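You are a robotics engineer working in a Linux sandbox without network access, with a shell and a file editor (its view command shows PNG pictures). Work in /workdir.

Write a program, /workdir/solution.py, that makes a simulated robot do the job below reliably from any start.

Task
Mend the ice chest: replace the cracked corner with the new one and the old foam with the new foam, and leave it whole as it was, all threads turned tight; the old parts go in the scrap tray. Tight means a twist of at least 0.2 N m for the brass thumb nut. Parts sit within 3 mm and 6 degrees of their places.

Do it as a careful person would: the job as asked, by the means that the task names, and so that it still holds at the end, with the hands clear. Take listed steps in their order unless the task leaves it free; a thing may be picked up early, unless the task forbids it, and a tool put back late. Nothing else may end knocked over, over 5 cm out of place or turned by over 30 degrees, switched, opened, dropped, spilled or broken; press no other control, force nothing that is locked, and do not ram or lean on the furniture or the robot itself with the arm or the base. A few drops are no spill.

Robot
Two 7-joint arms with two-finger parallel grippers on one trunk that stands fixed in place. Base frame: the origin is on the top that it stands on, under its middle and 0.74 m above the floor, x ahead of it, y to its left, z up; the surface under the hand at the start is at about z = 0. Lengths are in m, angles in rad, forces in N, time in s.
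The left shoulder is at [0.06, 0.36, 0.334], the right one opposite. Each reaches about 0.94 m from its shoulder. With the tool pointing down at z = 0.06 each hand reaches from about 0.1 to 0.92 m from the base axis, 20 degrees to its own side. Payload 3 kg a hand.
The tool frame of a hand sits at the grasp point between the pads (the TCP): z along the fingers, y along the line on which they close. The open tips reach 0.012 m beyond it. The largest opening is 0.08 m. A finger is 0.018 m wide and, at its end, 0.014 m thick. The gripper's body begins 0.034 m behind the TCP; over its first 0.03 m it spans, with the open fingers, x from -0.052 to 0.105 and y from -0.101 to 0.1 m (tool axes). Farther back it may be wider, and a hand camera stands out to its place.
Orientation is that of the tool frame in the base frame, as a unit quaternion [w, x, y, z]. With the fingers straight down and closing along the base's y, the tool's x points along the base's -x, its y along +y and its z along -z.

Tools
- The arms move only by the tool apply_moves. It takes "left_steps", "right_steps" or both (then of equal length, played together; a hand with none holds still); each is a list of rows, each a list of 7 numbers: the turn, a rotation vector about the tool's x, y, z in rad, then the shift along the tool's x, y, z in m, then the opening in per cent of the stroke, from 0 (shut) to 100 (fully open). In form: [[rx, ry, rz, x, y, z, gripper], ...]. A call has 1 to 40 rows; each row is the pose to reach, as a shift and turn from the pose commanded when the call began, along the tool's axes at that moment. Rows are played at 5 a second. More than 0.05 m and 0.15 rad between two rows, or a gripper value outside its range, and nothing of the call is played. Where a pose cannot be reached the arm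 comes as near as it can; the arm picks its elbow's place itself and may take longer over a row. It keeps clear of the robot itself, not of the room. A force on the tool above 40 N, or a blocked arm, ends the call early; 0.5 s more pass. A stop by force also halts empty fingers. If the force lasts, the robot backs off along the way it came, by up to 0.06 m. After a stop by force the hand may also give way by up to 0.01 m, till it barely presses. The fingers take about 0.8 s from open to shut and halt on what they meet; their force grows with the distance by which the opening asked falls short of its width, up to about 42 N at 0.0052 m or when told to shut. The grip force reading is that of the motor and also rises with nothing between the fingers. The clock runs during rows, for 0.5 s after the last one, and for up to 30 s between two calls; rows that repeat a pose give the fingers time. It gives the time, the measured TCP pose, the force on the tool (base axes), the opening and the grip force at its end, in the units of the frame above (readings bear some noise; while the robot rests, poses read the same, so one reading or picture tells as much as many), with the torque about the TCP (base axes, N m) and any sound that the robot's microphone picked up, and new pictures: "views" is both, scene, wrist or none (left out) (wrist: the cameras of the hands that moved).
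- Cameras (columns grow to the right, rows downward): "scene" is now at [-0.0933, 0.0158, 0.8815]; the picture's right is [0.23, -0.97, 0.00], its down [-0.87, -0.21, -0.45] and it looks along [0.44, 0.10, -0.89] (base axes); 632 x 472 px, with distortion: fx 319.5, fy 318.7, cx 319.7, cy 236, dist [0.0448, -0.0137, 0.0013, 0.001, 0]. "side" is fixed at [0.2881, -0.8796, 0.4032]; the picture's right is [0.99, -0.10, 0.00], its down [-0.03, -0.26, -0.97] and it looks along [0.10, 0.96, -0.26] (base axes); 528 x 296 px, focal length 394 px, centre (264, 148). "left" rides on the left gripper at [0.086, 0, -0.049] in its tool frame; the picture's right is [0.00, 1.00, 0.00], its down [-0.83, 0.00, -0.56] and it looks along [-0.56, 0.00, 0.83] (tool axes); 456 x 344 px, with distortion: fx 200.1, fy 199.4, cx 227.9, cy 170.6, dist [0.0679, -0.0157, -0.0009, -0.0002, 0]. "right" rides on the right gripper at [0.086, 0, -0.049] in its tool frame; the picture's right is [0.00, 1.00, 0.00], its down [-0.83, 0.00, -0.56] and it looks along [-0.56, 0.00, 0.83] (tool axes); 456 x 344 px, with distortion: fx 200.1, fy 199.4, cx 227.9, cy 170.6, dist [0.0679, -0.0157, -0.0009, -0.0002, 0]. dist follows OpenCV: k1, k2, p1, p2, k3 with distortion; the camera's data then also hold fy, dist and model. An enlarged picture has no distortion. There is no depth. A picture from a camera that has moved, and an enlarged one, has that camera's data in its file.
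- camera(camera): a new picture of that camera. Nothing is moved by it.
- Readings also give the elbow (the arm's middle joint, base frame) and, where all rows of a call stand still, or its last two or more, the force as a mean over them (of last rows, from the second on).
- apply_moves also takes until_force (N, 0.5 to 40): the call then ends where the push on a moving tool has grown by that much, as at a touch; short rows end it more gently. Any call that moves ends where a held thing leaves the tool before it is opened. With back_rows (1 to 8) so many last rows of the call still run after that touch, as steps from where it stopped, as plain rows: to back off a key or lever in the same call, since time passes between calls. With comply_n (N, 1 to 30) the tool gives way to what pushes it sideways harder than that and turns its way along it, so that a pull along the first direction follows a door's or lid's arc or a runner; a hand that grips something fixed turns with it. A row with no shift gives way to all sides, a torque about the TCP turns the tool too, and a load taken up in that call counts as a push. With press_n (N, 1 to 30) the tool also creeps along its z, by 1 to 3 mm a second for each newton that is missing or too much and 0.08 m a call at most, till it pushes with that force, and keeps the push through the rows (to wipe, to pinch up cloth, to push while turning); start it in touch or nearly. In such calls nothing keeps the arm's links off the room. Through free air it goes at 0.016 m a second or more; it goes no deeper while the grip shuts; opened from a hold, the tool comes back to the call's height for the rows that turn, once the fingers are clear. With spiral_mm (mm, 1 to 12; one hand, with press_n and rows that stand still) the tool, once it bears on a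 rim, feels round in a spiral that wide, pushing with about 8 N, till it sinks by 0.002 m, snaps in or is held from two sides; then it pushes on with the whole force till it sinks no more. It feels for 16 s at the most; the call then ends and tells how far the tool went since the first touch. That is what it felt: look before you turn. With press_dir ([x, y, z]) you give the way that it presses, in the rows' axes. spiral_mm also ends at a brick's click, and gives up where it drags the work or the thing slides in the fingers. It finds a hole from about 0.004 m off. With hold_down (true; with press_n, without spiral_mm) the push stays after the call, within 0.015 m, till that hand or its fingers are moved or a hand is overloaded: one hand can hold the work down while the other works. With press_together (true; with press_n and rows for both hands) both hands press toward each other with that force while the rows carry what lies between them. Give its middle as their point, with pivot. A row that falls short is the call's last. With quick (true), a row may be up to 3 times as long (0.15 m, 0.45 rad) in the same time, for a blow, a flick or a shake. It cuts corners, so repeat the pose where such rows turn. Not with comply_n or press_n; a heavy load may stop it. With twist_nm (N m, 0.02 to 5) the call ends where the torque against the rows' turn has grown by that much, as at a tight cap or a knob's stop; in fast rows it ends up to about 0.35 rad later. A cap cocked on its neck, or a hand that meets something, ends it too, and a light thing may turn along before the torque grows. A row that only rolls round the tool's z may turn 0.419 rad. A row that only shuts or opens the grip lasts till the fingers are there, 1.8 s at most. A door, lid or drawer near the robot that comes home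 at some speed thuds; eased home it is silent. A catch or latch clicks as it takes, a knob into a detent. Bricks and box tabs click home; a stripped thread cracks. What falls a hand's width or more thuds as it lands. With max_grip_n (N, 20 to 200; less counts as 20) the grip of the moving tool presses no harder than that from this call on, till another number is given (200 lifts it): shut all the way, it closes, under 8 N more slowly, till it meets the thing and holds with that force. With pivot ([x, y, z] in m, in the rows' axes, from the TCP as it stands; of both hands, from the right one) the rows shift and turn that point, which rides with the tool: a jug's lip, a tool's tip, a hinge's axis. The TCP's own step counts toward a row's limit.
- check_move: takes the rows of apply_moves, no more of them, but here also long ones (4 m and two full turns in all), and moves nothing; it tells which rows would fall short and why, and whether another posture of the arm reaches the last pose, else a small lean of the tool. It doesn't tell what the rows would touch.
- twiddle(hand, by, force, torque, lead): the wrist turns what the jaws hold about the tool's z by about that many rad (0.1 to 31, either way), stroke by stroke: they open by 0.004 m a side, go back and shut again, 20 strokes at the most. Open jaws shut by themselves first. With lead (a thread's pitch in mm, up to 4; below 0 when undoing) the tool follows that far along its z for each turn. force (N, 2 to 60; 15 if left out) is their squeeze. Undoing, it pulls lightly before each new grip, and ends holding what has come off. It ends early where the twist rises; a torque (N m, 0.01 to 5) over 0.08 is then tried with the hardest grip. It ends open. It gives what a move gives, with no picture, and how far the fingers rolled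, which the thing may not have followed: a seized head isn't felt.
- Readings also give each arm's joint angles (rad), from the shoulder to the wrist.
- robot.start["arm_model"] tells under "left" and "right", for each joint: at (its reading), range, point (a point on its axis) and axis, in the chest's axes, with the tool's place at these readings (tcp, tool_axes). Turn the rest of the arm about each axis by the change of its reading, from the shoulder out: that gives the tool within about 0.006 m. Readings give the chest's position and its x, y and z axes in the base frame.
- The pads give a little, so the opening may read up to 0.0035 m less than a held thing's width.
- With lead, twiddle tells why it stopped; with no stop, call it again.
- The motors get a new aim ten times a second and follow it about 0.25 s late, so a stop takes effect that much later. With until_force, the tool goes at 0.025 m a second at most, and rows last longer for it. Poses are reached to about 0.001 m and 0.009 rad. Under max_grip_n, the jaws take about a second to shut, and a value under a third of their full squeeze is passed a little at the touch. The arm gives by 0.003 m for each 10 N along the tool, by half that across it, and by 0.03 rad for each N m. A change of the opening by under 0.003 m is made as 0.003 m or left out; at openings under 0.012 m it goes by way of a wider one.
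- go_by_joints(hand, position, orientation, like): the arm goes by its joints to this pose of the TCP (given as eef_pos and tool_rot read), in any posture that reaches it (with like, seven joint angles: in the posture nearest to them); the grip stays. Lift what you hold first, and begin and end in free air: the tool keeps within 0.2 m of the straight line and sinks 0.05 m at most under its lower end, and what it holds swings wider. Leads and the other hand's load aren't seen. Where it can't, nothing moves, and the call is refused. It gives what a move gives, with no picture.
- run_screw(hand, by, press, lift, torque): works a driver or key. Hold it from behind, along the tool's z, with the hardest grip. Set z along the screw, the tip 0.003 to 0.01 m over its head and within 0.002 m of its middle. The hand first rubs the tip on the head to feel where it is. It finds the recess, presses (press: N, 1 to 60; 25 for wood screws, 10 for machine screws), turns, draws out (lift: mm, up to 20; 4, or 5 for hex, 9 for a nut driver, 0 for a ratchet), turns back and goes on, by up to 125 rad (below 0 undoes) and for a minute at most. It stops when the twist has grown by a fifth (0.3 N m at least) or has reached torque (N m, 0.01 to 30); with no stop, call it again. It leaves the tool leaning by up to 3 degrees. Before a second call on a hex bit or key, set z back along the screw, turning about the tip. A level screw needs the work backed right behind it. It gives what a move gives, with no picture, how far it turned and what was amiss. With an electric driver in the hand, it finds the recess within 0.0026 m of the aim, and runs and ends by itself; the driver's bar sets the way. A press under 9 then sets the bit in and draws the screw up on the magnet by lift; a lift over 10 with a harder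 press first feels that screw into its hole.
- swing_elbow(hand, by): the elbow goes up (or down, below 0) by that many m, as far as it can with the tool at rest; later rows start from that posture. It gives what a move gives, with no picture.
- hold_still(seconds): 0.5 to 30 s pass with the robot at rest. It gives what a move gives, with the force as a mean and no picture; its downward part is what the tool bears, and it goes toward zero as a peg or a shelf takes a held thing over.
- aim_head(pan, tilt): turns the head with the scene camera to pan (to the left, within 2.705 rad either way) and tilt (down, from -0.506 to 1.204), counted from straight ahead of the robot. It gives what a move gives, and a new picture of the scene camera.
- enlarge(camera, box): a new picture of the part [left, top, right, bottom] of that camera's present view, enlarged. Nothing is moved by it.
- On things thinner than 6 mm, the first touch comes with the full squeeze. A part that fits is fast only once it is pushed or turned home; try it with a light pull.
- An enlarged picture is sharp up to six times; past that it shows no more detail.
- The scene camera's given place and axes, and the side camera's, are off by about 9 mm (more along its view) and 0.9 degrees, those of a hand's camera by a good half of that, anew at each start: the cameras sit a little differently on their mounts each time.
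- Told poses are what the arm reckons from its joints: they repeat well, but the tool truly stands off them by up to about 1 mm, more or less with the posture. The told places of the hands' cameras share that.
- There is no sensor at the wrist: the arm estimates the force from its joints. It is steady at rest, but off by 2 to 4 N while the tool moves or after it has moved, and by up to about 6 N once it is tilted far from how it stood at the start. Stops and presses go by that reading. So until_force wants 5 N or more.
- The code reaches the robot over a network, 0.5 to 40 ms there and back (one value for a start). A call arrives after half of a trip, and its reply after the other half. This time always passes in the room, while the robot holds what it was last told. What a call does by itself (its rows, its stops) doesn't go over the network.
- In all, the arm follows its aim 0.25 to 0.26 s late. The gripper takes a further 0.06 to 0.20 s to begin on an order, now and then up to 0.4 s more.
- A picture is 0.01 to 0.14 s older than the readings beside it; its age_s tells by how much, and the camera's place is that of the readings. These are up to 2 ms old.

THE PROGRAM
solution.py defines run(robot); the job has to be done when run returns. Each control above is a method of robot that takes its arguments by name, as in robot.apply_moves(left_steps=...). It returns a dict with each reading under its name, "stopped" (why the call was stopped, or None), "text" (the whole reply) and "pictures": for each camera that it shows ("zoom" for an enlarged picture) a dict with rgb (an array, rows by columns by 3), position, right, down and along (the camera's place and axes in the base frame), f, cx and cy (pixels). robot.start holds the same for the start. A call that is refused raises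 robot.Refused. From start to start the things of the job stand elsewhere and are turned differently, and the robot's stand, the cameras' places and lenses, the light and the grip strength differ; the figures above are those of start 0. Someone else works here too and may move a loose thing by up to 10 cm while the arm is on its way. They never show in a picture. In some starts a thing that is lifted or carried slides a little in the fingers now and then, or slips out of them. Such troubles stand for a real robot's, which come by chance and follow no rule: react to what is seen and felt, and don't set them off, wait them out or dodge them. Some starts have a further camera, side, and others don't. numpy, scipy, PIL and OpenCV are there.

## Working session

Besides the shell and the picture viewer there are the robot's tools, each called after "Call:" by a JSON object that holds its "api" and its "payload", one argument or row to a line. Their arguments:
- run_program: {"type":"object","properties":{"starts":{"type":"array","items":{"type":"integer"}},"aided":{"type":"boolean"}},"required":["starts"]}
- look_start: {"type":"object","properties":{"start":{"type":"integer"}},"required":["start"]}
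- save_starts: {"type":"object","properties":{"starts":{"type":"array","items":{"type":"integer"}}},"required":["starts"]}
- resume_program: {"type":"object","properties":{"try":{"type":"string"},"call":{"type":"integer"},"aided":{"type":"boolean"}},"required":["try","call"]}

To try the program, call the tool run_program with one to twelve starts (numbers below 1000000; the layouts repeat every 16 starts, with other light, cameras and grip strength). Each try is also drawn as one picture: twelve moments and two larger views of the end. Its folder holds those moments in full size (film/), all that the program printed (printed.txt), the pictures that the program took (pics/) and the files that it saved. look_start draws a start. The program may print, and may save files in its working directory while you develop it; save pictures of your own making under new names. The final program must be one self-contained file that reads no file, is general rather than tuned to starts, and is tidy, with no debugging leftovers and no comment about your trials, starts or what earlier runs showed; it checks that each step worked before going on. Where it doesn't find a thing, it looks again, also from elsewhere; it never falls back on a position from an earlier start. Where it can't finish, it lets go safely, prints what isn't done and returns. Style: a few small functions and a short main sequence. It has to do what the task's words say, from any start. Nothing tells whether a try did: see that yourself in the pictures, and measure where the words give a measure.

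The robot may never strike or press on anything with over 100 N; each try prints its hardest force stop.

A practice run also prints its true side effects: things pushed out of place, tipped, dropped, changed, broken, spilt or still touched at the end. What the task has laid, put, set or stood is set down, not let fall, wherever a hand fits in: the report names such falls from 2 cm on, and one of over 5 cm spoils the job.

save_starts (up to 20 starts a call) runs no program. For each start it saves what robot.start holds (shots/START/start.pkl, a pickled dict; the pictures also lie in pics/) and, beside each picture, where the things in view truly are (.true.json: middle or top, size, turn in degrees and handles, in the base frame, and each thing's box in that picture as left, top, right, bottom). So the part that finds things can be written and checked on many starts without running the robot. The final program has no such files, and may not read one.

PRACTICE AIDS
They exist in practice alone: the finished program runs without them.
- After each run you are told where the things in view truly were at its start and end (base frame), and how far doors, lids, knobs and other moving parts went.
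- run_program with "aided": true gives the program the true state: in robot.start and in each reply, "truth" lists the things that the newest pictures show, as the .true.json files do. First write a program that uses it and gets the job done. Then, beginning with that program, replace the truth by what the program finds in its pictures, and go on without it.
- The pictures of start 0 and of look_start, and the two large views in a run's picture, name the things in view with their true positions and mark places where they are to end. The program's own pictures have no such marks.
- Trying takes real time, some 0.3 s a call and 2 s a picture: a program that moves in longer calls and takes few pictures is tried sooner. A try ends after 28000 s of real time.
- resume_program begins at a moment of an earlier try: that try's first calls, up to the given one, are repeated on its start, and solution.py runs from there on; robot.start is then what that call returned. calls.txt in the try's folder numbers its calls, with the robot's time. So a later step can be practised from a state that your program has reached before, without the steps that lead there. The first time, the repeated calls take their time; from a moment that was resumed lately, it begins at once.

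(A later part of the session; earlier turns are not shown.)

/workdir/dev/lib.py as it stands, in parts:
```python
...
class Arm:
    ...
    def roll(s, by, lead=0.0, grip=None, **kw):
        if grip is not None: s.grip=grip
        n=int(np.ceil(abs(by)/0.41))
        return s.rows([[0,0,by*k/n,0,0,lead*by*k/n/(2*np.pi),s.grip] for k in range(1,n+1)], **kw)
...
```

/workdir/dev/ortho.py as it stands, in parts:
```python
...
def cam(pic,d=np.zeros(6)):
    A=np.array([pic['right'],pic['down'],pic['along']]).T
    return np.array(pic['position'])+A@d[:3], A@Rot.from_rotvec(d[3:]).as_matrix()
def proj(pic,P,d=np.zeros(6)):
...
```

View /tmp/a.png

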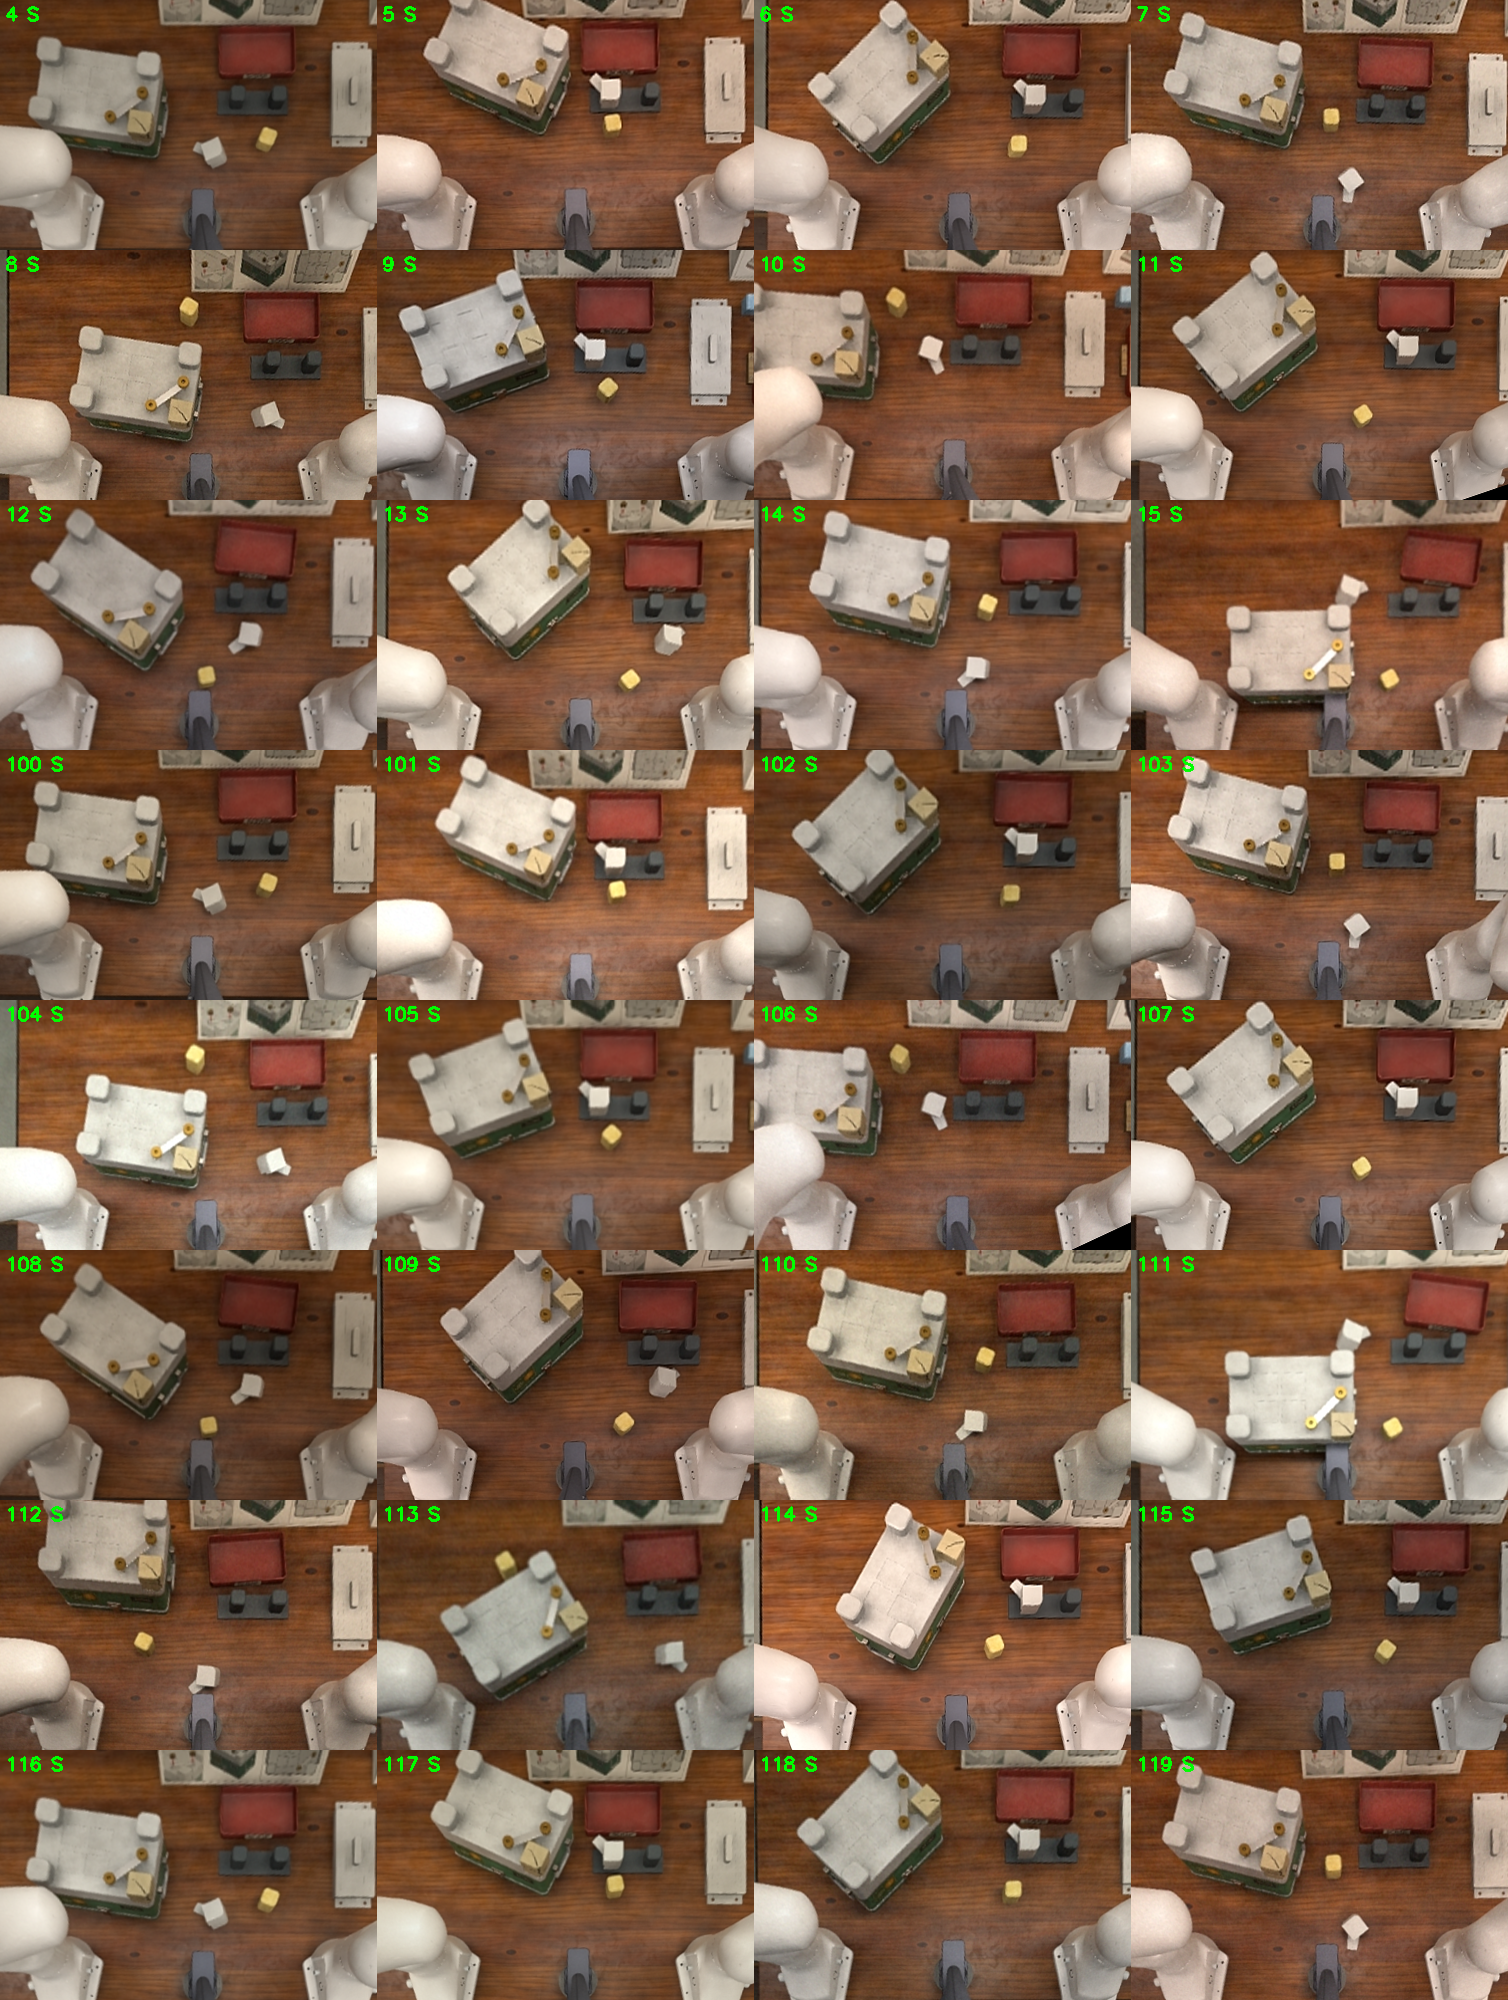

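```bash
cd /workdir; mkdir -p src; cat > src/a_geometry.py <<'E'
"""Mend the ice chest: nuts and bar off, cracked corner and old foam to the scrap tray, new foam and
new corner in, bar and nuts back on and tight.

Every thing is found by matching its known shape to the edges in a picture. Lengths are in m, angles
in rad, and a pose is a 4 x 4 matrix in the base frame.
"""
import itertools

import cv2
import numpy as np
from scipy.optimize import least_squares
from scipy.spatial import ConvexHull
from scipy.spatial.transform import Rotation


class Trouble(Exception):
    """A step cannot be finished."""


# ---------------------------------------------------------------- poses

def shift(x=0.0, y=0.0, z=0.0):
    pose = np.eye(4)
    pose[:3, 3] = x, y, z
    return pose


def turn(x=0.0, y=0.0, z=0.0):
    """The pose that turns by the rotation vector (x, y, z)."""
    pose = np.eye(4)
    pose[:3, :3] = Rotation.from_rotvec([x, y, z]).as_matrix()
    return pose


def inv(pose):
    return np.linalg.inv(pose)


def carry(pose, points):
    return np.asarray(points) @ pose[:3, :3].T + pose[:3, 3]


def rotvec(pose):
    return Rotation.from_matrix(pose[:3, :3]).as_rotvec()


def heading(pose):
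    """How far a nearly upright pose is turned about the vertical."""
    return np.arctan2(pose[1, 0] - pose[0, 1], pose[0, 0] + pose[1, 1])


def apart(a, b):
    return np.linalg.norm(a[:3, 3] - b[:3, 3])


def nudged(pose, step, axes):
    """The pose shifted by step[:3] and turned about its origin by step[3:], both along the given axes."""
    place = pose[:3, 3]
    return shift(*(place + axes @ step[:3])) @ turn(*(axes @ step[3:6])) @ shift(*-place) @ pose


DOWN = turn(y=np.pi)  # the tool with its fingers straight down


# ---------------------------------------------------------------- shapes

def block(xs, ys, zs, radius=0.0, bevel=(0.0, 0.0)):
    """Corners of a box with rounded upright edges (one radius or four) and bevels at bottom and top."""
    points = []
    levels = [(zs[0], bevel[0]), (zs[0] + bevel[0], 0), (zs[1] - bevel[1], 0), (zs[1], bevel[1])]
    for k, r in enumerate(np.broadcast_to(radius, 4)):
        side = np.array([(1, 1), (-1, 1), (-1, -1), (1, -1)][k])
        corner = np.array([xs[int(side[0] > 0)], ys[int(side[1] > 0)]])
        for (z, inset), angle in itertools.product(levels, np.linspace(k, k + 1, 6) * np.pi / 2):
            arc = max(r - inset, 0) * np.array([np.cos(angle), np.sin(angle)])
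            points.append([*(corner - side * max(r, inset) + arc), z])
    return np.array(points)


def disc(radius, zs, bevel=(0.0, 0.0)):
    return block((-radius, radius), (-radius, radius), zs, radius, bevel)


def cut(points, low=(-1, -1, -1), high=(1, 1, 1)):
    return np.clip(points, low, high)


def hole(x, z, radius, facing):
    """Edge samples round the mouth of a hole in a face that looks up (1) or down (-1)."""
    angles = np.arange(16) * np.pi / 8
    return [[x + radius * c, radius * s, z, -s, c, 0, 0, 0, facing, 0, 0, facing, radius * np.pi / 8, 1]
            for c, s in zip(np.cos(angles), np.sin(angles))]


def hull_edges(hull, spacing):
    """Samples along the edges of a hull: point, direction, both face normals, length, sharpness."""
    samples = []
    for face, corners in enumerate(hull.simplices):
        for k, other in enumerate(hull.neighbors[face]):
            one, two = hull.equations[face, :3], hull.equations[other, :3]
            if other > face and one @ two < 0.999:
                a, b = hull.points[np.delete(corners, k)]
                length = np.linalg.norm(b - a)
                count = int(np.ceil(length / spacing))
                samples += [[*(a + (b - a) * (i + 0.5) / count), *((b - a) / length), *one, *two,
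                             length / count, one @ two < 0.5] for i in range(count)]
    return samples


class Shape:
    """A solid made of convex pieces, with samples along the edges that a camera may see."""

    def __init__(self, pieces, holes=(), spacing=0.002):
        self.pieces, self.holes = list(pieces), list(holes)
        hulls = [ConvexHull(np.unique(piece.round(7), axis=0)) for piece in pieces]
        self.planes = [np.unique(hull.equations.round(6), axis=0) for hull in hulls]
        self.corners = np.vstack([hull.points[hull.vertices] for hull in hulls])
        edges = np.array([sample for hull in hulls for sample in hull_edges(hull, spacing)])
        point, one, two = edges[:, :3], 4e-4 * edges[:, 6:9], 4e-4 * edges[:, 9:12]
        seam = (self.gap(point + one + two) > 0) & (
            (self.gap(point + one - two) < 0) | (self.gap(point - one + two) < 0))
        self.edges = np.vstack([edges[~seam], np.reshape(holes, (-1, 14))])

    def gap(self, points):
        """Roughly how far the points lie outside the solid; negative inside."""
        return np.min([(points @ p[:, :3].T + p[:, 3]).max(1) for p in self.planes], axis=0)

    def hides(self, points, eye):
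        """Which of the points this solid hides from the eye."""
        hidden = np.zeros(len(points), bool)
        for p in self.planes:
            outside, rate = points @ p[:, :3].T + p[:, 3] + 2e-4, (eye - points) @ p[:, :3].T
            crossing = -outside / np.where(rate == 0, 1e-12, rate)
            enters, leaves = np.where(rate < 0, crossing, 0).max(1), np.where(rate >= 0, crossing, 1).min(1)
            hidden |= np.maximum(enters, 0) < np.minimum(leaves, 1)
        return hidden

    def outline(self, pose, view):
        """Points, directions and lengths of the silhouette and the sharp edges that the view shows."""
        eye = carry(inv(pose), view.eye)
        sight = eye - self.edges[:, :3]
        one, two = ((self.edges[:, k:k + 3] * sight).sum(1) > 0 for k in (6, 9))
        edges = self.edges[(one != two) | (one & two & (self.edges[:, 13] > 0))]
        edges = edges[~self.hides(edges[:, :3], eye)]
        edges = edges[view.shows(carry(pose, edges[:, :3]))]
        return edges[:, :3], edges[:, 3:6], edges[:, 12]


def joined(placed):
    """One shape from (shape, pose) pairs."""
    return Shape([carry(pose, piece) for shape, pose in placed for piece in shape.pieces], spacing=0.003)


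E
cat > src/b_shapes.py <<'E'
# The chest's frame lies on the bench under its middle, with the broken corner at +x, -y.
DECK = 0.152  # height of the upturned bottom of the chest
STUDS = [shift(0.0439, -0.0561, DECK), shift(0.1061, 0.0061, DECK)]
NUT_SEATS = [stud @ shift(z=0.012) for stud in STUDS]
BAR_SEAT = shift(0.075, -0.025, DECK + 0.003) @ turn(z=np.pi / 4)
CORNER_SEAT = shift(0.1105, -0.0605, DECK)
FOAM_SEAT = shift(0.1105, -0.0605, 0.116)

BODY = block((-0.135, 0.135), (-0.085, 0.085), (0.0, DECK), 0.014, (0, 0.0015))
FOOT = block((-0.024, 0.024), (-0.020, 0.020), (DECK, 0.177), 0.012, (0, 0.003))
CHEST = Shape([cut(BODY, high=(1, 1, 0.126)), cut(BODY, (-1, -1, 0.126), (0.09, 1, 1)),
               cut(BODY, (0.09, -0.04, 0.126))]
              + [FOOT + (0.109 * x, 0.0635 * y, 0) for x, y in ((1, 1), (-1, 1), (-1, -1))]
              + [carry(stud, piece) for stud in STUDS
                 for piece in (disc(0.008, (0, 0.003)), disc(0.003, (0.003, 0.0215), (0, 0.0013)))])
NUT = Shape([disc(0.0123, (0, 0.012))], hole(0, 0.012, 0.004, 1) + hole(0, 0, 0.004, -1))
BAR = Shape([block((-0.055, 0.055), (-0.008, 0.008), (0, 0.009))],
            sum((hole(x, z, 0.004, up) for x in (-0.044, 0.044) for z, up in ((0, -1), (0.009, 1))), []))
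FOAM = Shape([block((-0.02, 0.02), (-0.02, 0.02), (0, 0.056), 0.009, (0.003, 0.003))])
CAP = block((-0.0245, 0.0245), (-0.0245, 0.0245), (-0.026, 0.025), (0, 0, 0, 0.014), (0, 0.001))
CORNER = Shape([cut(CAP, low=(-1, -1, 0)),
                cut(CAP, (-0.0205, -1, -1), (0.0105, -0.0205, 0)), cut(CAP, (0.0205, -0.0105, -1), (1, 0.0205, 0)),
                cut(CAP, (0.0105, -1, -1), (1, -0.0105, 0)),
                carry(turn(z=0.75 * np.pi), block((0.02, 0.061), (-0.013, 0.013), (0, 0.003)))])
TRAY = Shape([block((-0.1, 0.1), (-0.0625, 0.0625), (0, 0.03), 0.01)], spacing=0.004)


E
cat > src/c_vision.py <<'E'
# ---------------------------------------------------------------- seeing

class View:
    """An enlarged picture, the pose of its camera, and the (shape, pose) pairs that block its sight."""

    def __init__(self, picture, correction=np.eye(4), blockers=()):
        self.rgb, self.f = picture['rgb'], picture['f']
        self.centre = np.array([picture['cx'], picture['cy']])
        self.told, self.blockers = camera_pose(picture), list(blockers)
        self.pose = self.told @ correction
        self.shade = np.log(cv2.GaussianBlur(self.rgb.astype(np.float32), (0, 0), 0.8) + 25)

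    @property
    def eye(self):
        return self.pose[:3, 3]

    def pixels(self, points, pose=None):
        local = carry(inv(self.pose if pose is None else pose), points)
        return self.centre + self.f * local[..., :2] / np.maximum(local[..., 2:], 1e-3)

    def grain(self, points):
        """The size of a pixel at the points."""
        return carry(inv(self.pose), points)[..., 2] / self.f

    def shows(self, points):
        pixels = self.pixels(points)
        seen = ((pixels > 3) & (pixels < np.array(self.rgb.shape[1::-1]) - 4)).all(1)
        for shape, pose in self.blockers:
            seen &= ~shape.hides(carry(inv(pose), points), carry(inv(pose), self.eye))
        return seen

    def flatten(self, points, height):
        """Where the lines of sight through the points meet the level plane at that height."""
        return self.eye + (points - self.eye) * (height - self.eye[2]) / (points[..., 2:] - self.eye[2])

    def plan(self, image, middle, half, cell):
        """The image as a map of the level plane through middle; rows run along y, columns along x."""
        x, y = np.meshgrid(*[np.arange(-half, half + 1) * cell] * 2)
        blur = max(0.3, 0.5 * cell / self.grain(middle))
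        return sample(cv2.GaussianBlur(image, (0, 0), blur), self.pixels(middle + np.dstack([x, y, 0 * x])))


def camera_pose(picture):
    pose = shift(*picture['position'])
    pose[:3, :3] = Rotation.from_matrix(np.transpose([picture[k] for k in ('right', 'down', 'along')])).as_matrix()
    return pose


def sample(image, pixels):
    return cv2.remap(image, pixels.astype(np.float32), None, cv2.INTER_LINEAR, borderMode=cv2.BORDER_REPLICATE)


def edge_matches(shape, pose, view, reach):
    """For each visible edge sample: its point, its normal in the picture, the pixel of the likeliest
    edge within reach, how clear that edge is (0 to 1), and the sample's length."""
    points, directions, lengths = shape.outline(pose, view)
    if len(points) < 8:
        raise Trouble('it is out of sight')
    placed = carry(pose, points)
    pixels = view.pixels(placed)
    along = view.pixels(carry(pose, points + 1e-4 * directions)) - pixels
    along /= np.linalg.norm(along, axis=1, keepdims=True) + 1e-9
    normals = along[:, ::-1] * (1, -1)
    span = np.clip(reach / view.grain(placed), 2, 40)
    steps = np.arange(-np.ceil(span.max()) - 2, np.ceil(span.max()) + 2.1, 0.5)
    lines = pixels[:, None] + steps[:, None] * normals[:, None]
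    profile = np.mean([sample(view.shade, lines + k * along[:, None]) for k in (-2, 0, 2)], axis=0)
    steps, slope = steps[2:-2], np.linalg.norm(profile[:, 4:] - profile[:, :-4], axis=2)
    peak = (slope >= np.roll(slope, 1, 1)) & (slope >= np.roll(slope, -1, 1)) & (abs(steps) <= span[:, None])
    merit = peak * np.sqrt(slope) * np.exp(-(steps / span[:, None]) ** 2)
    rows, best = np.arange(len(points)), merit.argmax(1).clip(1, len(steps) - 2)
    before, top, after = (slope[rows, best + k] for k in (-1, 0, 1))
    offset = steps[best] + 0.25 * np.clip((after - before) / (2 * top - before - after + 1e-9), -1, 1)
    clarity = np.clip((top - 0.02) / 0.06, 0, 1) * (merit.max(1) > 0)
    return points, normals, pixels + offset[:, None] * normals, clarity, lengths


def support(shape, pose, view):
    """The share and the length of the shape's visible outline that lies on an edge in the picture."""
    near = max(0.0008, 1.5 * view.grain(pose[:3, 3]))
    points, _, found, clarity, lengths = edge_matches(shape, pose, view, 2 * near)
    placed = carry(pose, points)
    miss = np.linalg.norm(view.pixels(placed) - found, axis=1) * view.grain(placed)
    length = lengths @ (clarity * np.exp(-(miss / near) ** 2))
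    return length / lengths.sum(), length


def fit(shape, pose, views, slack, reach=0.004, axes=np.eye(3), mount=np.zeros(6)):
    """Moves the pose till the shape's edges lie on those of the views. slack tells how far it may be off,
    along and about the axes, and mount the same for the camera, whose pose is corrected in the views."""
    spread = np.concatenate([slack, mount])
    free, first, x = spread > 0, [view.pose for view in views], np.zeros(np.count_nonzero(spread))

    def poses(values):
        step = np.zeros(12)
        step[free] = values * spread[free]
        return nudged(pose, step[:6], axes), [start @ shift(*step[6:9]) @ turn(*step[9:]) for start in first]

    def misses(values):
        moved, cameras = poses(values)
        return np.concatenate([((view.pixels(carry(moved, points), camera) - found) * normals).sum(1) * scale
                               for view, camera, (points, normals, found, scale) in zip(views, cameras, matches)]
                              + [values])

    def loss(squares):
        tame = 1 / (1 + squares)
        terms = weights * np.array([np.log1p(squares), tame, -tame ** 2])
        terms[:, -len(x):] = squares[-len(x):], np.ones(len(x)), np.zeros(len(x))
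        return terms

    for span in np.geomspace(reach, 0.001, 5):
        moved, matches, weights = poses(x)[0], [], []
        for view in views:
            points, normals, found, clarity, lengths = edge_matches(shape, moved, view, span)
            grain = view.grain(carry(moved, points))
            matches.append((points, normals, found, grain / np.maximum(span / 3, 0.7 * grain)))
            weights.append(clarity * lengths / 0.004)
        weights = np.concatenate(weights + [np.ones(len(x))])
        x = least_squares(misses, x, loss=loss, max_nfev=12).x
        for view, camera in zip(views, poses(x)[1]):
            view.pose = camera
    return poses(x)[0]


def edge_map(view, middle, half, cell):
    """A map of the edges round middle, as the cosine and sine of twice their direction."""
    image = view.plan(view.shade, middle, half, cell)
    dx, dy = (cv2.Sobel(image, cv2.CV_32F, *order, scale=0.25) for order in ((1, 0), (0, 1)))
    power = (dx * dx + dy * dy).sum(2, keepdims=True) + 0.1 ** 2
    return cv2.GaussianBlur(np.dstack([(dy * dy - dx * dx).sum(2), -2 * (dx * dy).sum(2)]) / power, (0, 0), 1)


def search(shape, rests, view, place, radius, slack, tries=4):
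    """The best (share, pose) for the shape within radius of place, lying in one of the poses rests."""
    size = np.ptp(shape.corners, axis=0).max()
    cell, guesses = max(size / 70, radius / 80), []
    wide, far = int(1.1 * size / cell), int(radius / cell) + 1
    height = np.mean([np.quantile(carry(rest, shape.corners)[:, 2], 0.7) for rest in rests])
    middle = np.array([place[0], place[1], height])
    edges = edge_map(view, middle, wide + far, cell)
    for rest in rests:
        pose = shift(place[0], place[1]) @ rest
        points, directions, lengths = shape.outline(pose, view)
        if len(points) < 8:
            continue
        flat = view.flatten(carry(pose, points), height)
        along = view.flatten(carry(pose, points + 1e-4 * directions), height) - flat
        angle = 2 * np.arctan2(along[:, 1], along[:, 0])
        column, row = np.clip(np.rint((flat - middle)[:, :2] / cell), -wide, wide).astype(int).T + wide
        pattern = np.zeros((2 * wide + 1, 2 * wide + 1, 2), np.float32)
        np.add.at(pattern, (row, column), lengths[:, None] * np.column_stack([np.cos(angle), np.sin(angle)]))
        _, score, _, spot = cv2.minMaxLoc(cv2.matchTemplate(edges, pattern, cv2.TM_CCORR))
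        guesses.append((score / np.sqrt(lengths.sum()), shift(*(np.array(spot) - far) * cell) @ pose))
    guesses.sort(key=lambda guess: -guess[0])
    found = []
    for _, guess in guesses[:tries]:
        pose = fit(shape, guess, [view], slack, 3 * cell)
        share, length = support(shape, pose, view)
        found.append((share * length, share, pose))
    if not found:
        raise Trouble('it is out of sight')
    return max(found, key=lambda entry: entry[0])[1:]


E
cat > dev/tools.py <<'E'
import pickle, json, glob, numpy as np, cv2, time
from PIL import Image
np.set_printoptions(precision=4, suppress=True, linewidth=200)
def load(f): return pickle.load(open(f,'rb'))
def loadpic(base):
    p=json.load(open(base+'.json')); p={k:(np.array(v) if isinstance(v,list) else v) for k,v in p.items()}
    p['rgb']=np.array(Image.open(base+'.png').convert('RGB')); return p
def overlay(view, items, scale=1.5, text=''):
    im=cv2.resize(view.rgb,None,fx=scale,fy=scale,interpolation=cv2.INTER_CUBIC)
    for k,(shape,pose) in enumerate(items):
        pts=shape.outline(pose,view)[0]
        for u,v in (view.pixels(pts@pose[:3,:3].T+pose[:3,3])+0.5)*scale-0.5:
            cv2.circle(im,(int(round(u)),int(round(v))),1 if scale>1.2 else 0,[(255,0,0),(0,0,255),(0,255,0)][k%3],-1)
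    if text: cv2.putText(im,text,(4,16),0,0.5,(0,255,255),1)
    return im
def sheet(ims, cols, out='/tmp/a.png', scale=1):
    h=max(i.shape[0] for i in ims); w=max(i.shape[1] for i in ims); rows=(len(ims)+cols-1)//cols
    W=np.zeros((h*rows,w*cols,3),np.uint8)
    for j,i in enumerate(ims): W[(j//cols)*h:(j//cols)*h+i.shape[0],(j%cols)*w:(j%cols)*w+i.shape[1]]=i
    if scale!=1: W=cv2.resize(W,None,fx=scale,fy=scale,interpolation=cv2.INTER_AREA)
    Image.fromarray(W).save(out)
def fmt(T):
    return f"{T[:3,3]} yaw={np.degrees(np.arctan2(T[1,0]-T[0,1],T[0,0]+T[1,1])):.2f} tilt={np.degrees(np.arccos(np.clip(T[2,2],-1,1))):.1f}"
E
cat src/a_geometry.py src/b_shapes.py src/c_vision.py > dev/core.py
cat > /tmp/t1.py <<'E'
import sys; sys.path.insert(0,'/workdir/dev')
from tools import *; t=time.time()
from core import *; print('import',time.time()-t)
run='/workdir/runs/005_start0/'
V=lambda n,c=np.eye(4): View(load(run+n+'.pkl')['pic'],c)
T=shift(0.4055,0.2207)@turn(z=np.radians(-95))
views=[V(n) for n in ['p0','p1','p2']]
t=time.time()
T=fit(CHEST,T,views,[.01,.01,0,0,0,.05],0.008,mount=[.005]*3+[.01]*3); print(time.time()-t)
c=inv(views[0].told)@views[0].pose; print(fmt(T),c[:3,3],rotvec(c),[support(CHEST,T,v) for v in views])
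ims=[overlay(v,[(CHEST,T)]) for v in views]
for name,shape,seat,ns in [('foam',FOAM,FOAM_SEAT,['f0','f1','f2']),('corner',CORNER,CORNER_SEAT,['c0','c1','c2']),('bar',BAR,BAR_SEAT,['c0','c1','c2','bar0'])]:
    vs=[V(n,c) for n in ns]
    for v in vs: v.blockers=[(CHEST,T)]+([(BAR,T@BAR_SEAT)] if name=='corner' else [])
    P=fit(shape,T@seat,vs,[.003,.003,.003,0,0,.05],0.002); print(name,fmt(inv(T)@P),[support(shape,P,v) for v in vs])
    if name!='bar': ims+=[overlay(v,[(shape,P)]) for v in vs]
sheet(ims,3,scale=0.9)
E
python3 /tmp/t1.py
```

```text
import 0.4223754405975342
0.17140674591064453
[0.4057 0.2211 0.    ] yaw=-94.93 tilt=0.0 [ 0.0028 -0.0018 -0.0029] [-0.0103 -0.0005 -0.0016] [(np.float64(0.7164696562328299), np.float64(0.8059721726025486)), (np.float64(0.8479820635104633), np.float64(0.6845942515135413)), (np.float64(0.7569228527875485), np.float64(0.7367626695163817))]
foam [ 0.1097 -0.0599  0.1151] yaw=-0.41 tilt=0.0 [(np.float64(0.8554139845387132), np.float64(0.14080608141670137)), (np.float64(0.8524891284969778), np.float64(0.1300947636807771)), (np.float64(0.8514971974138124), np.float64(0.1180224285058173))]
corner [ 0.1099 -0.0619  0.1523] yaw=-0.43 tilt=0.0 [(np.float64(0.7353362512982748), np.float64(0.20355891366089424)), (np.float64(0.8272015552526076), np.float64(0.23877964117199552)), (np.float64(0.8671823419065646), np.float64(0.3023376508081499))]
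bar [ 0.0757 -0.0267  0.1552] yaw=44.70 tilt=0.0 [(np.float64(0.7349913287234108), np.float64(0.2970308075960664)), (np.float64(0.781508215313273), np.float64(0.28356645014482834)), (np.float64(0.7631736735495043), np.float64(0.3172506182765479)), (np.float64(0.637295888214364), np.float64(0.2771250134923012))]
```

View /tmp/a.png

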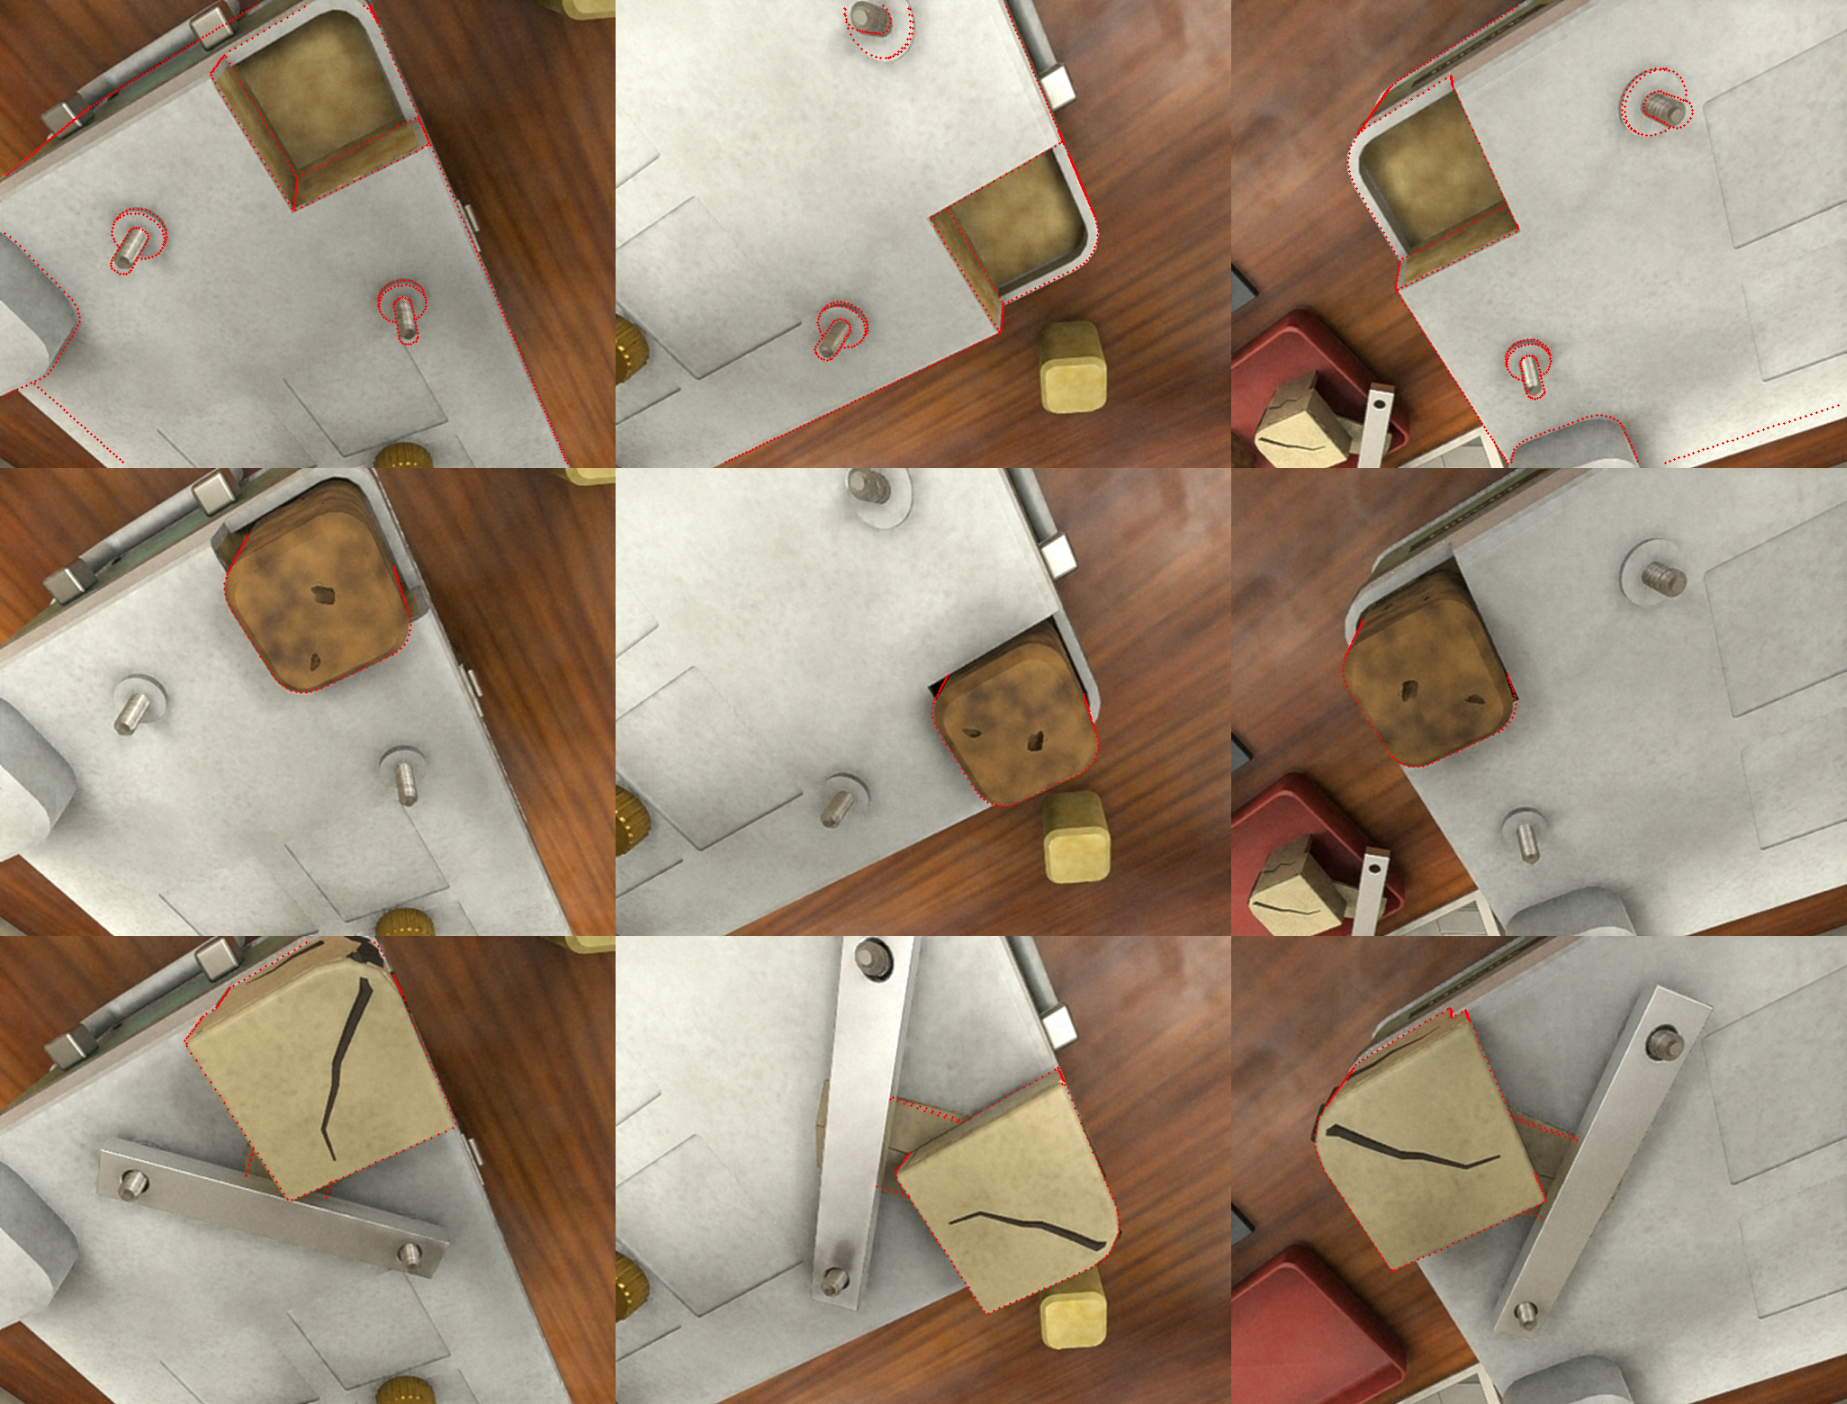

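```bash
cd /workdir; cat > src/b_shapes.py <<'E'
def corner_wall(zs):
    """The pieces of the rounded L-shaped wall that the pocket and the corner's skirt both have."""
    rims = [[(-0.0205, -0.0105 - r)] + [(0.0105 + r * np.sin(a), -0.0105 - r * np.cos(a))
                                        for a in np.linspace(0, np.pi / 2, 4)] + [(0.0105 + r, 0.0205)]
            for r in (0.010, 0.014)]
    return [np.array([(*xy, z) for rim in rims for xy in rim[k:k + 2] for z in zs]) for k in range(5)]


# The chest's frame lies on the bench under its middle, with the broken corner at +x, -y.
DECK = 0.152  # height of the upturned bottom of the chest
STUDS = [shift(0.0439, -0.0611, DECK), shift(0.1061, 0.0011, DECK)]
NUT_SEATS = [stud @ shift(z=0.012) for stud in STUDS]
BAR_SEAT = shift(0.075, -0.03, DECK + 0.003) @ turn(z=np.pi / 4)
CORNER_SEAT = shift(0.1105, -0.0655, DECK)
FOAM_SEAT = shift(0.1105, -0.0655, 0.116)

BODY = block((-0.135, 0.135), (-0.09, 0.09), (0.0, DECK), 0.014, (0, 0.0015))
FOOT = block((-0.024, 0.024), (-0.024, 0.024), (DECK, 0.177), 0.014, (0, 0.003))
CHEST = Shape([cut(BODY, high=(1, 1, 0.116)), cut(BODY, (-1, -1, 0.116), (0.09, 1, 1)),
               cut(BODY, (0.09, -0.045, 0.116))]
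              + [carry(FOAM_SEAT, piece) for piece in corner_wall((0, 0.01))]
              + [FOOT + (0.109 * x, 0.063 * y, 0) for x, y in ((1, 1), (-1, 1), (-1, -1))]
              + [carry(stud, piece) for stud in STUDS
                 for piece in (disc(0.008, (0, 0.003)), disc(0.003, (0.003, 0.021), (0, 0.0013)))])
NUT = Shape([disc(0.0123, (0, 0.012))], hole(0, 0.012, 0.004, 1) + hole(0, 0, 0.004, -1))
BAR = Shape([block((-0.055, 0.055), (-0.008, 0.008), (0, 0.009))],
            sum((hole(x, z, 0.004, up) for x in (-0.044, 0.044) for z, up in ((0, -1), (0.009, 1))), []))
FOAM = Shape([block((-0.02, 0.02), (-0.02, 0.02), (0, 0.056), 0.009, (0.003, 0.003))])
CORNER = Shape([block((-0.0245, 0.0245), (-0.0245, 0.0245), (0, 0.025), (0, 0, 0, 0.014)),
                carry(turn(z=0.75 * np.pi), block((0.02, 0.061), (-0.013, 0.013), (0, 0.003)))]
               + corner_wall((-0.026, 0)))
TRAY = Shape([block((-0.1, 0.1), (-0.0625, 0.0625), (0, 0.03), 0.01)], spacing=0.004)


E
cat > src/d_hand.py <<'E'
# ---------------------------------------------------------------- moving

def enlarged(robot, camera, lens, pose, points):
    """A picture from the camera at that pose, enlarged to the box round the points."""
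    local = carry(inv(pose), points)
    rays = local[:, :2] / np.maximum(local[:, 2:], 0.02)
    bulge = 1 + lens.get('dist', [0])[0] * np.minimum((rays ** 2).sum(1, keepdims=True), 1.5)
    pixels = (lens['cx'], lens['cy']) + lens['f'] * rays * bulge
    size = np.array(lens['rgb'].shape[1::-1])
    low = np.clip(pixels.min(0), 0, size - 40)
    box = [int(value) for value in (*low, *np.clip(pixels.max(0), low + 40, size))]
    return robot.enlarge(camera=camera, box=box)['pictures']['zoom']


def around(place, half):
    """The corners of a cube round a place."""
    return np.asarray(place) + half * np.array(list(itertools.product((-1, 1), repeat=3)))


class Hand:
    """One arm with its gripper and its camera."""

    def __init__(self, robot, side):
        self.robot, self.side, self.reply = robot, side, robot.start
        self.sign = 1 if side == 'left' else -1
        self.shoulder = np.array(robot.start['arm_model'][side]['point'][0][:2])
        self.aim, self.opening = self.pose, self.width
        self.lens = robot.start['pictures'][side]
        self.mount = inv(self.pose) @ camera_pose(self.lens)
        self.correction = np.eye(4)

    @property
    def pose(self):
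        w, x, y, z = self.reply[self.side + '_tool_rot']
        return shift(*self.reply[self.side + '_eef_pos']) @ turn(*Rotation.from_quat([x, y, z, w]).as_rotvec())

    @property
    def width(self):
        return self.reply[self.side + '_grip_width']

    def polar(self, pose):
        """A tool pose as distance and bearing from the shoulder, height, and the wrist's roll off its middle."""
        x, y = pose[:2, 3] - self.shoulder
        roll = heading(pose @ DOWN) - np.arctan2(y, x) + self.sign * np.pi / 4
        return np.array([np.hypot(x, y), np.arctan2(y, x), pose[2, 3], (roll + np.pi) % (2 * np.pi) - np.pi])

    def upright(self, reach, bearing, height, roll):
        """The tool pose, fingers down, that has these polar values."""
        x, y = self.shoulder + reach * np.array([np.cos(bearing), np.sin(bearing)])
        return shift(x, y, height) @ turn(z=bearing + roll - self.sign * np.pi / 4) @ DOWN

    def path(self, goals, step=0.045, angle=0.14):
        """Poses from the present aim through the goals, round the shoulder and within the wrist's range."""
        poses = [self.aim]
        for goal in goals:
            a, b = self.polar(poses[-1]), self.polar(goal)
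            lean_a, lean_b = (rotvec(inv(self.upright(*p)) @ pose) for p, pose in ((a, poses[-1]), (b, goal)))
            span = np.linalg.norm((b - a)[:3] * (1, max(a[0], b[0]), 1))
            swing = abs(b[1] + b[3] - a[1] - a[3]) + np.linalg.norm(lean_b - lean_a)
            count = int(max(span / step, swing / angle)) + 1
            poses += [self.upright(*(a + (b - a) * s)) @ turn(*(lean_a + (lean_b - lean_a) * s))
                      for s in np.arange(1, count + 1) / count]
        return poses[1:]

    def rows(self, poses):
        steps = [inv(self.aim) @ pose for pose in poses]
        return {self.side + '_steps': [[*rotvec(step).tolist(), *step[:3, 3].tolist(), self.opening / 0.0008]
                                       for step in steps]}

    def reaches(self, goals):
        try:
            reply = self.robot.check_move(**self.rows(self.path(goals, 0.2, 0.8)))
        except self.robot.Refused:
            return False
        return 'fall short' not in reply['text']

    def play(self, poses, **limits):
        """Runs through the poses, and tells whether it got to the end without a stop."""
        for first in range(0, len(poses), 40):
            batch = poses[first:first + 40]
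            self.reply = self.robot.apply_moves(**self.rows(batch), **limits)
            self.aim = self.pose if self.reply['stopped'] else batch[-1]
            if self.reply['stopped']:
                return False
        return True

    def go(self, *goals, step=0.045, **limits):
        return self.play(self.path(goals, step), **limits)

    def jaws(self, opening):
        self.opening = opening
        self.play([self.aim])

    def look(self, points, blockers=()):
        picture = enlarged(self.robot, self.side, self.lens, self.pose @ self.mount, points)
        return View(picture, self.correction, blockers)


E
cat src/a_geometry.py src/b_shapes.py src/c_vision.py src/d_hand.py > dev/core.py
cat dev/core.py - > solution.py <<'E'
import pickle
def run(robot):
    L,R=Hand(robot,'left'),Hand(robot,'right')
    def save(name,pic,hand=None): pickle.dump(dict(pic=pic,tool=None if hand is None else hand.pose),open(name+'.pkl','wb'))
    def snap(h,name,pts): save(name,enlarged(robot,h.side,h.lens,h.pose@h.mount,pts),h)
    def go(h,*g):
        ok=h.reaches(g)
        if ok: h.go(*g)
        print(h.side,ok,h.polar(g[-1]).round(2),((h.pose-h.aim)[:3,3]*1000).round(1),h.reply['stopped'],h.reply['t'],h.reply[h.side+'_joint angles']); return ok
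    tr={t['name']:t for t in robot.start['truth']}; pickle.dump(robot.start['truth'],open('truth.pkl','wb'))
    for h in (L,R): go(h,h.upright(0.42,h.sign*0.75,0.42,0))
    lens=robot.aim_head(pan=0.05,tilt=1.17)['pictures']['scene']; save('head',lens)
    scene=lambda n,pts: save(n,enlarged(robot,'scene',lens,camera_pose(lens),pts))
    scene('wide',[(x,y,0) for x in (0.03,0.62) for y in (-0.42,0.52)])
    for n,half in [('ice chest',0.16),('new foam',0.06),('new corner',0.06),('scrap tray',0.17)]: scene('s_'+n[-4:],around(tr[n]['centre'],half))
    C=shift(*tr['ice chest']['centre'][:2])@turn(z=np.radians(tr['ice chest']['yaw']))@shift(y=0.0035)
    mid=(C@BAR_SEAT)[:3,3]
    r,b,_,_=R.polar(C@BAR_SEAT@DOWN)
    for k,(z,roll) in enumerate([(0.34,-2.0),(0.25,-2.0),(0.25,0),(0.25,2.0)]):
        if go(R,R.upright(r,b,z,roll)): snap(R,f'cal{k}',around(mid,0.06))
    for s in NUT_SEATS:
        r,b,_,_=R.polar(C@s@DOWN)
        print(robot.check_move(**R.rows(R.path([R.upright(r,b,0.25,2.8),R.upright(r,b,0.1775,2.8),R.upright(r,b,0.1775,-2.8)],0.2,0.4)))['text'][:200])
    r,b,_,_=R.polar(C@BAR_SEAT@DOWN)
    go(R,R.upright(r,b,0.3,0))
    if 'side' in robot.start['pictures']:
        sl=robot.start['pictures']['side']
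        for k,yaw in enumerate([0,np.pi/2]):
            go(R,shift(0.35,-0.05,0.3)@turn(z=yaw)@DOWN); save(f'hand{k}',enlarged(robot,'side',sl,camera_pose(sl),around([0.35,-0.05,0.38],0.11)),R)
    for n in ('new foam','new corner'):
        c=np.array(tr[n]['centre'])
        h=R if R.polar(shift(*c)@DOWN)[0]>0.31 else L
        if h is L: go(R,R.upright(0.42,-0.75,0.42,0))
        r,b,_,_=h.polar(shift(*c)@DOWN)
        for k,roll in enumerate([h.sign*0.8,h.sign*0.8-h.sign*1.6]):
            if go(h,h.upright(r,b,0.3,roll),h.upright(r,b,0.19,roll)): snap(h,f'h_{n[-4:]}{k}',around(c+[0,0,0.005],0.05))
        go(h,h.upright(r,b,0.3,0))
        if h is L: go(L,L.upright(0.42,0.75,0.42,0))
E
```

```text
(no output)
```

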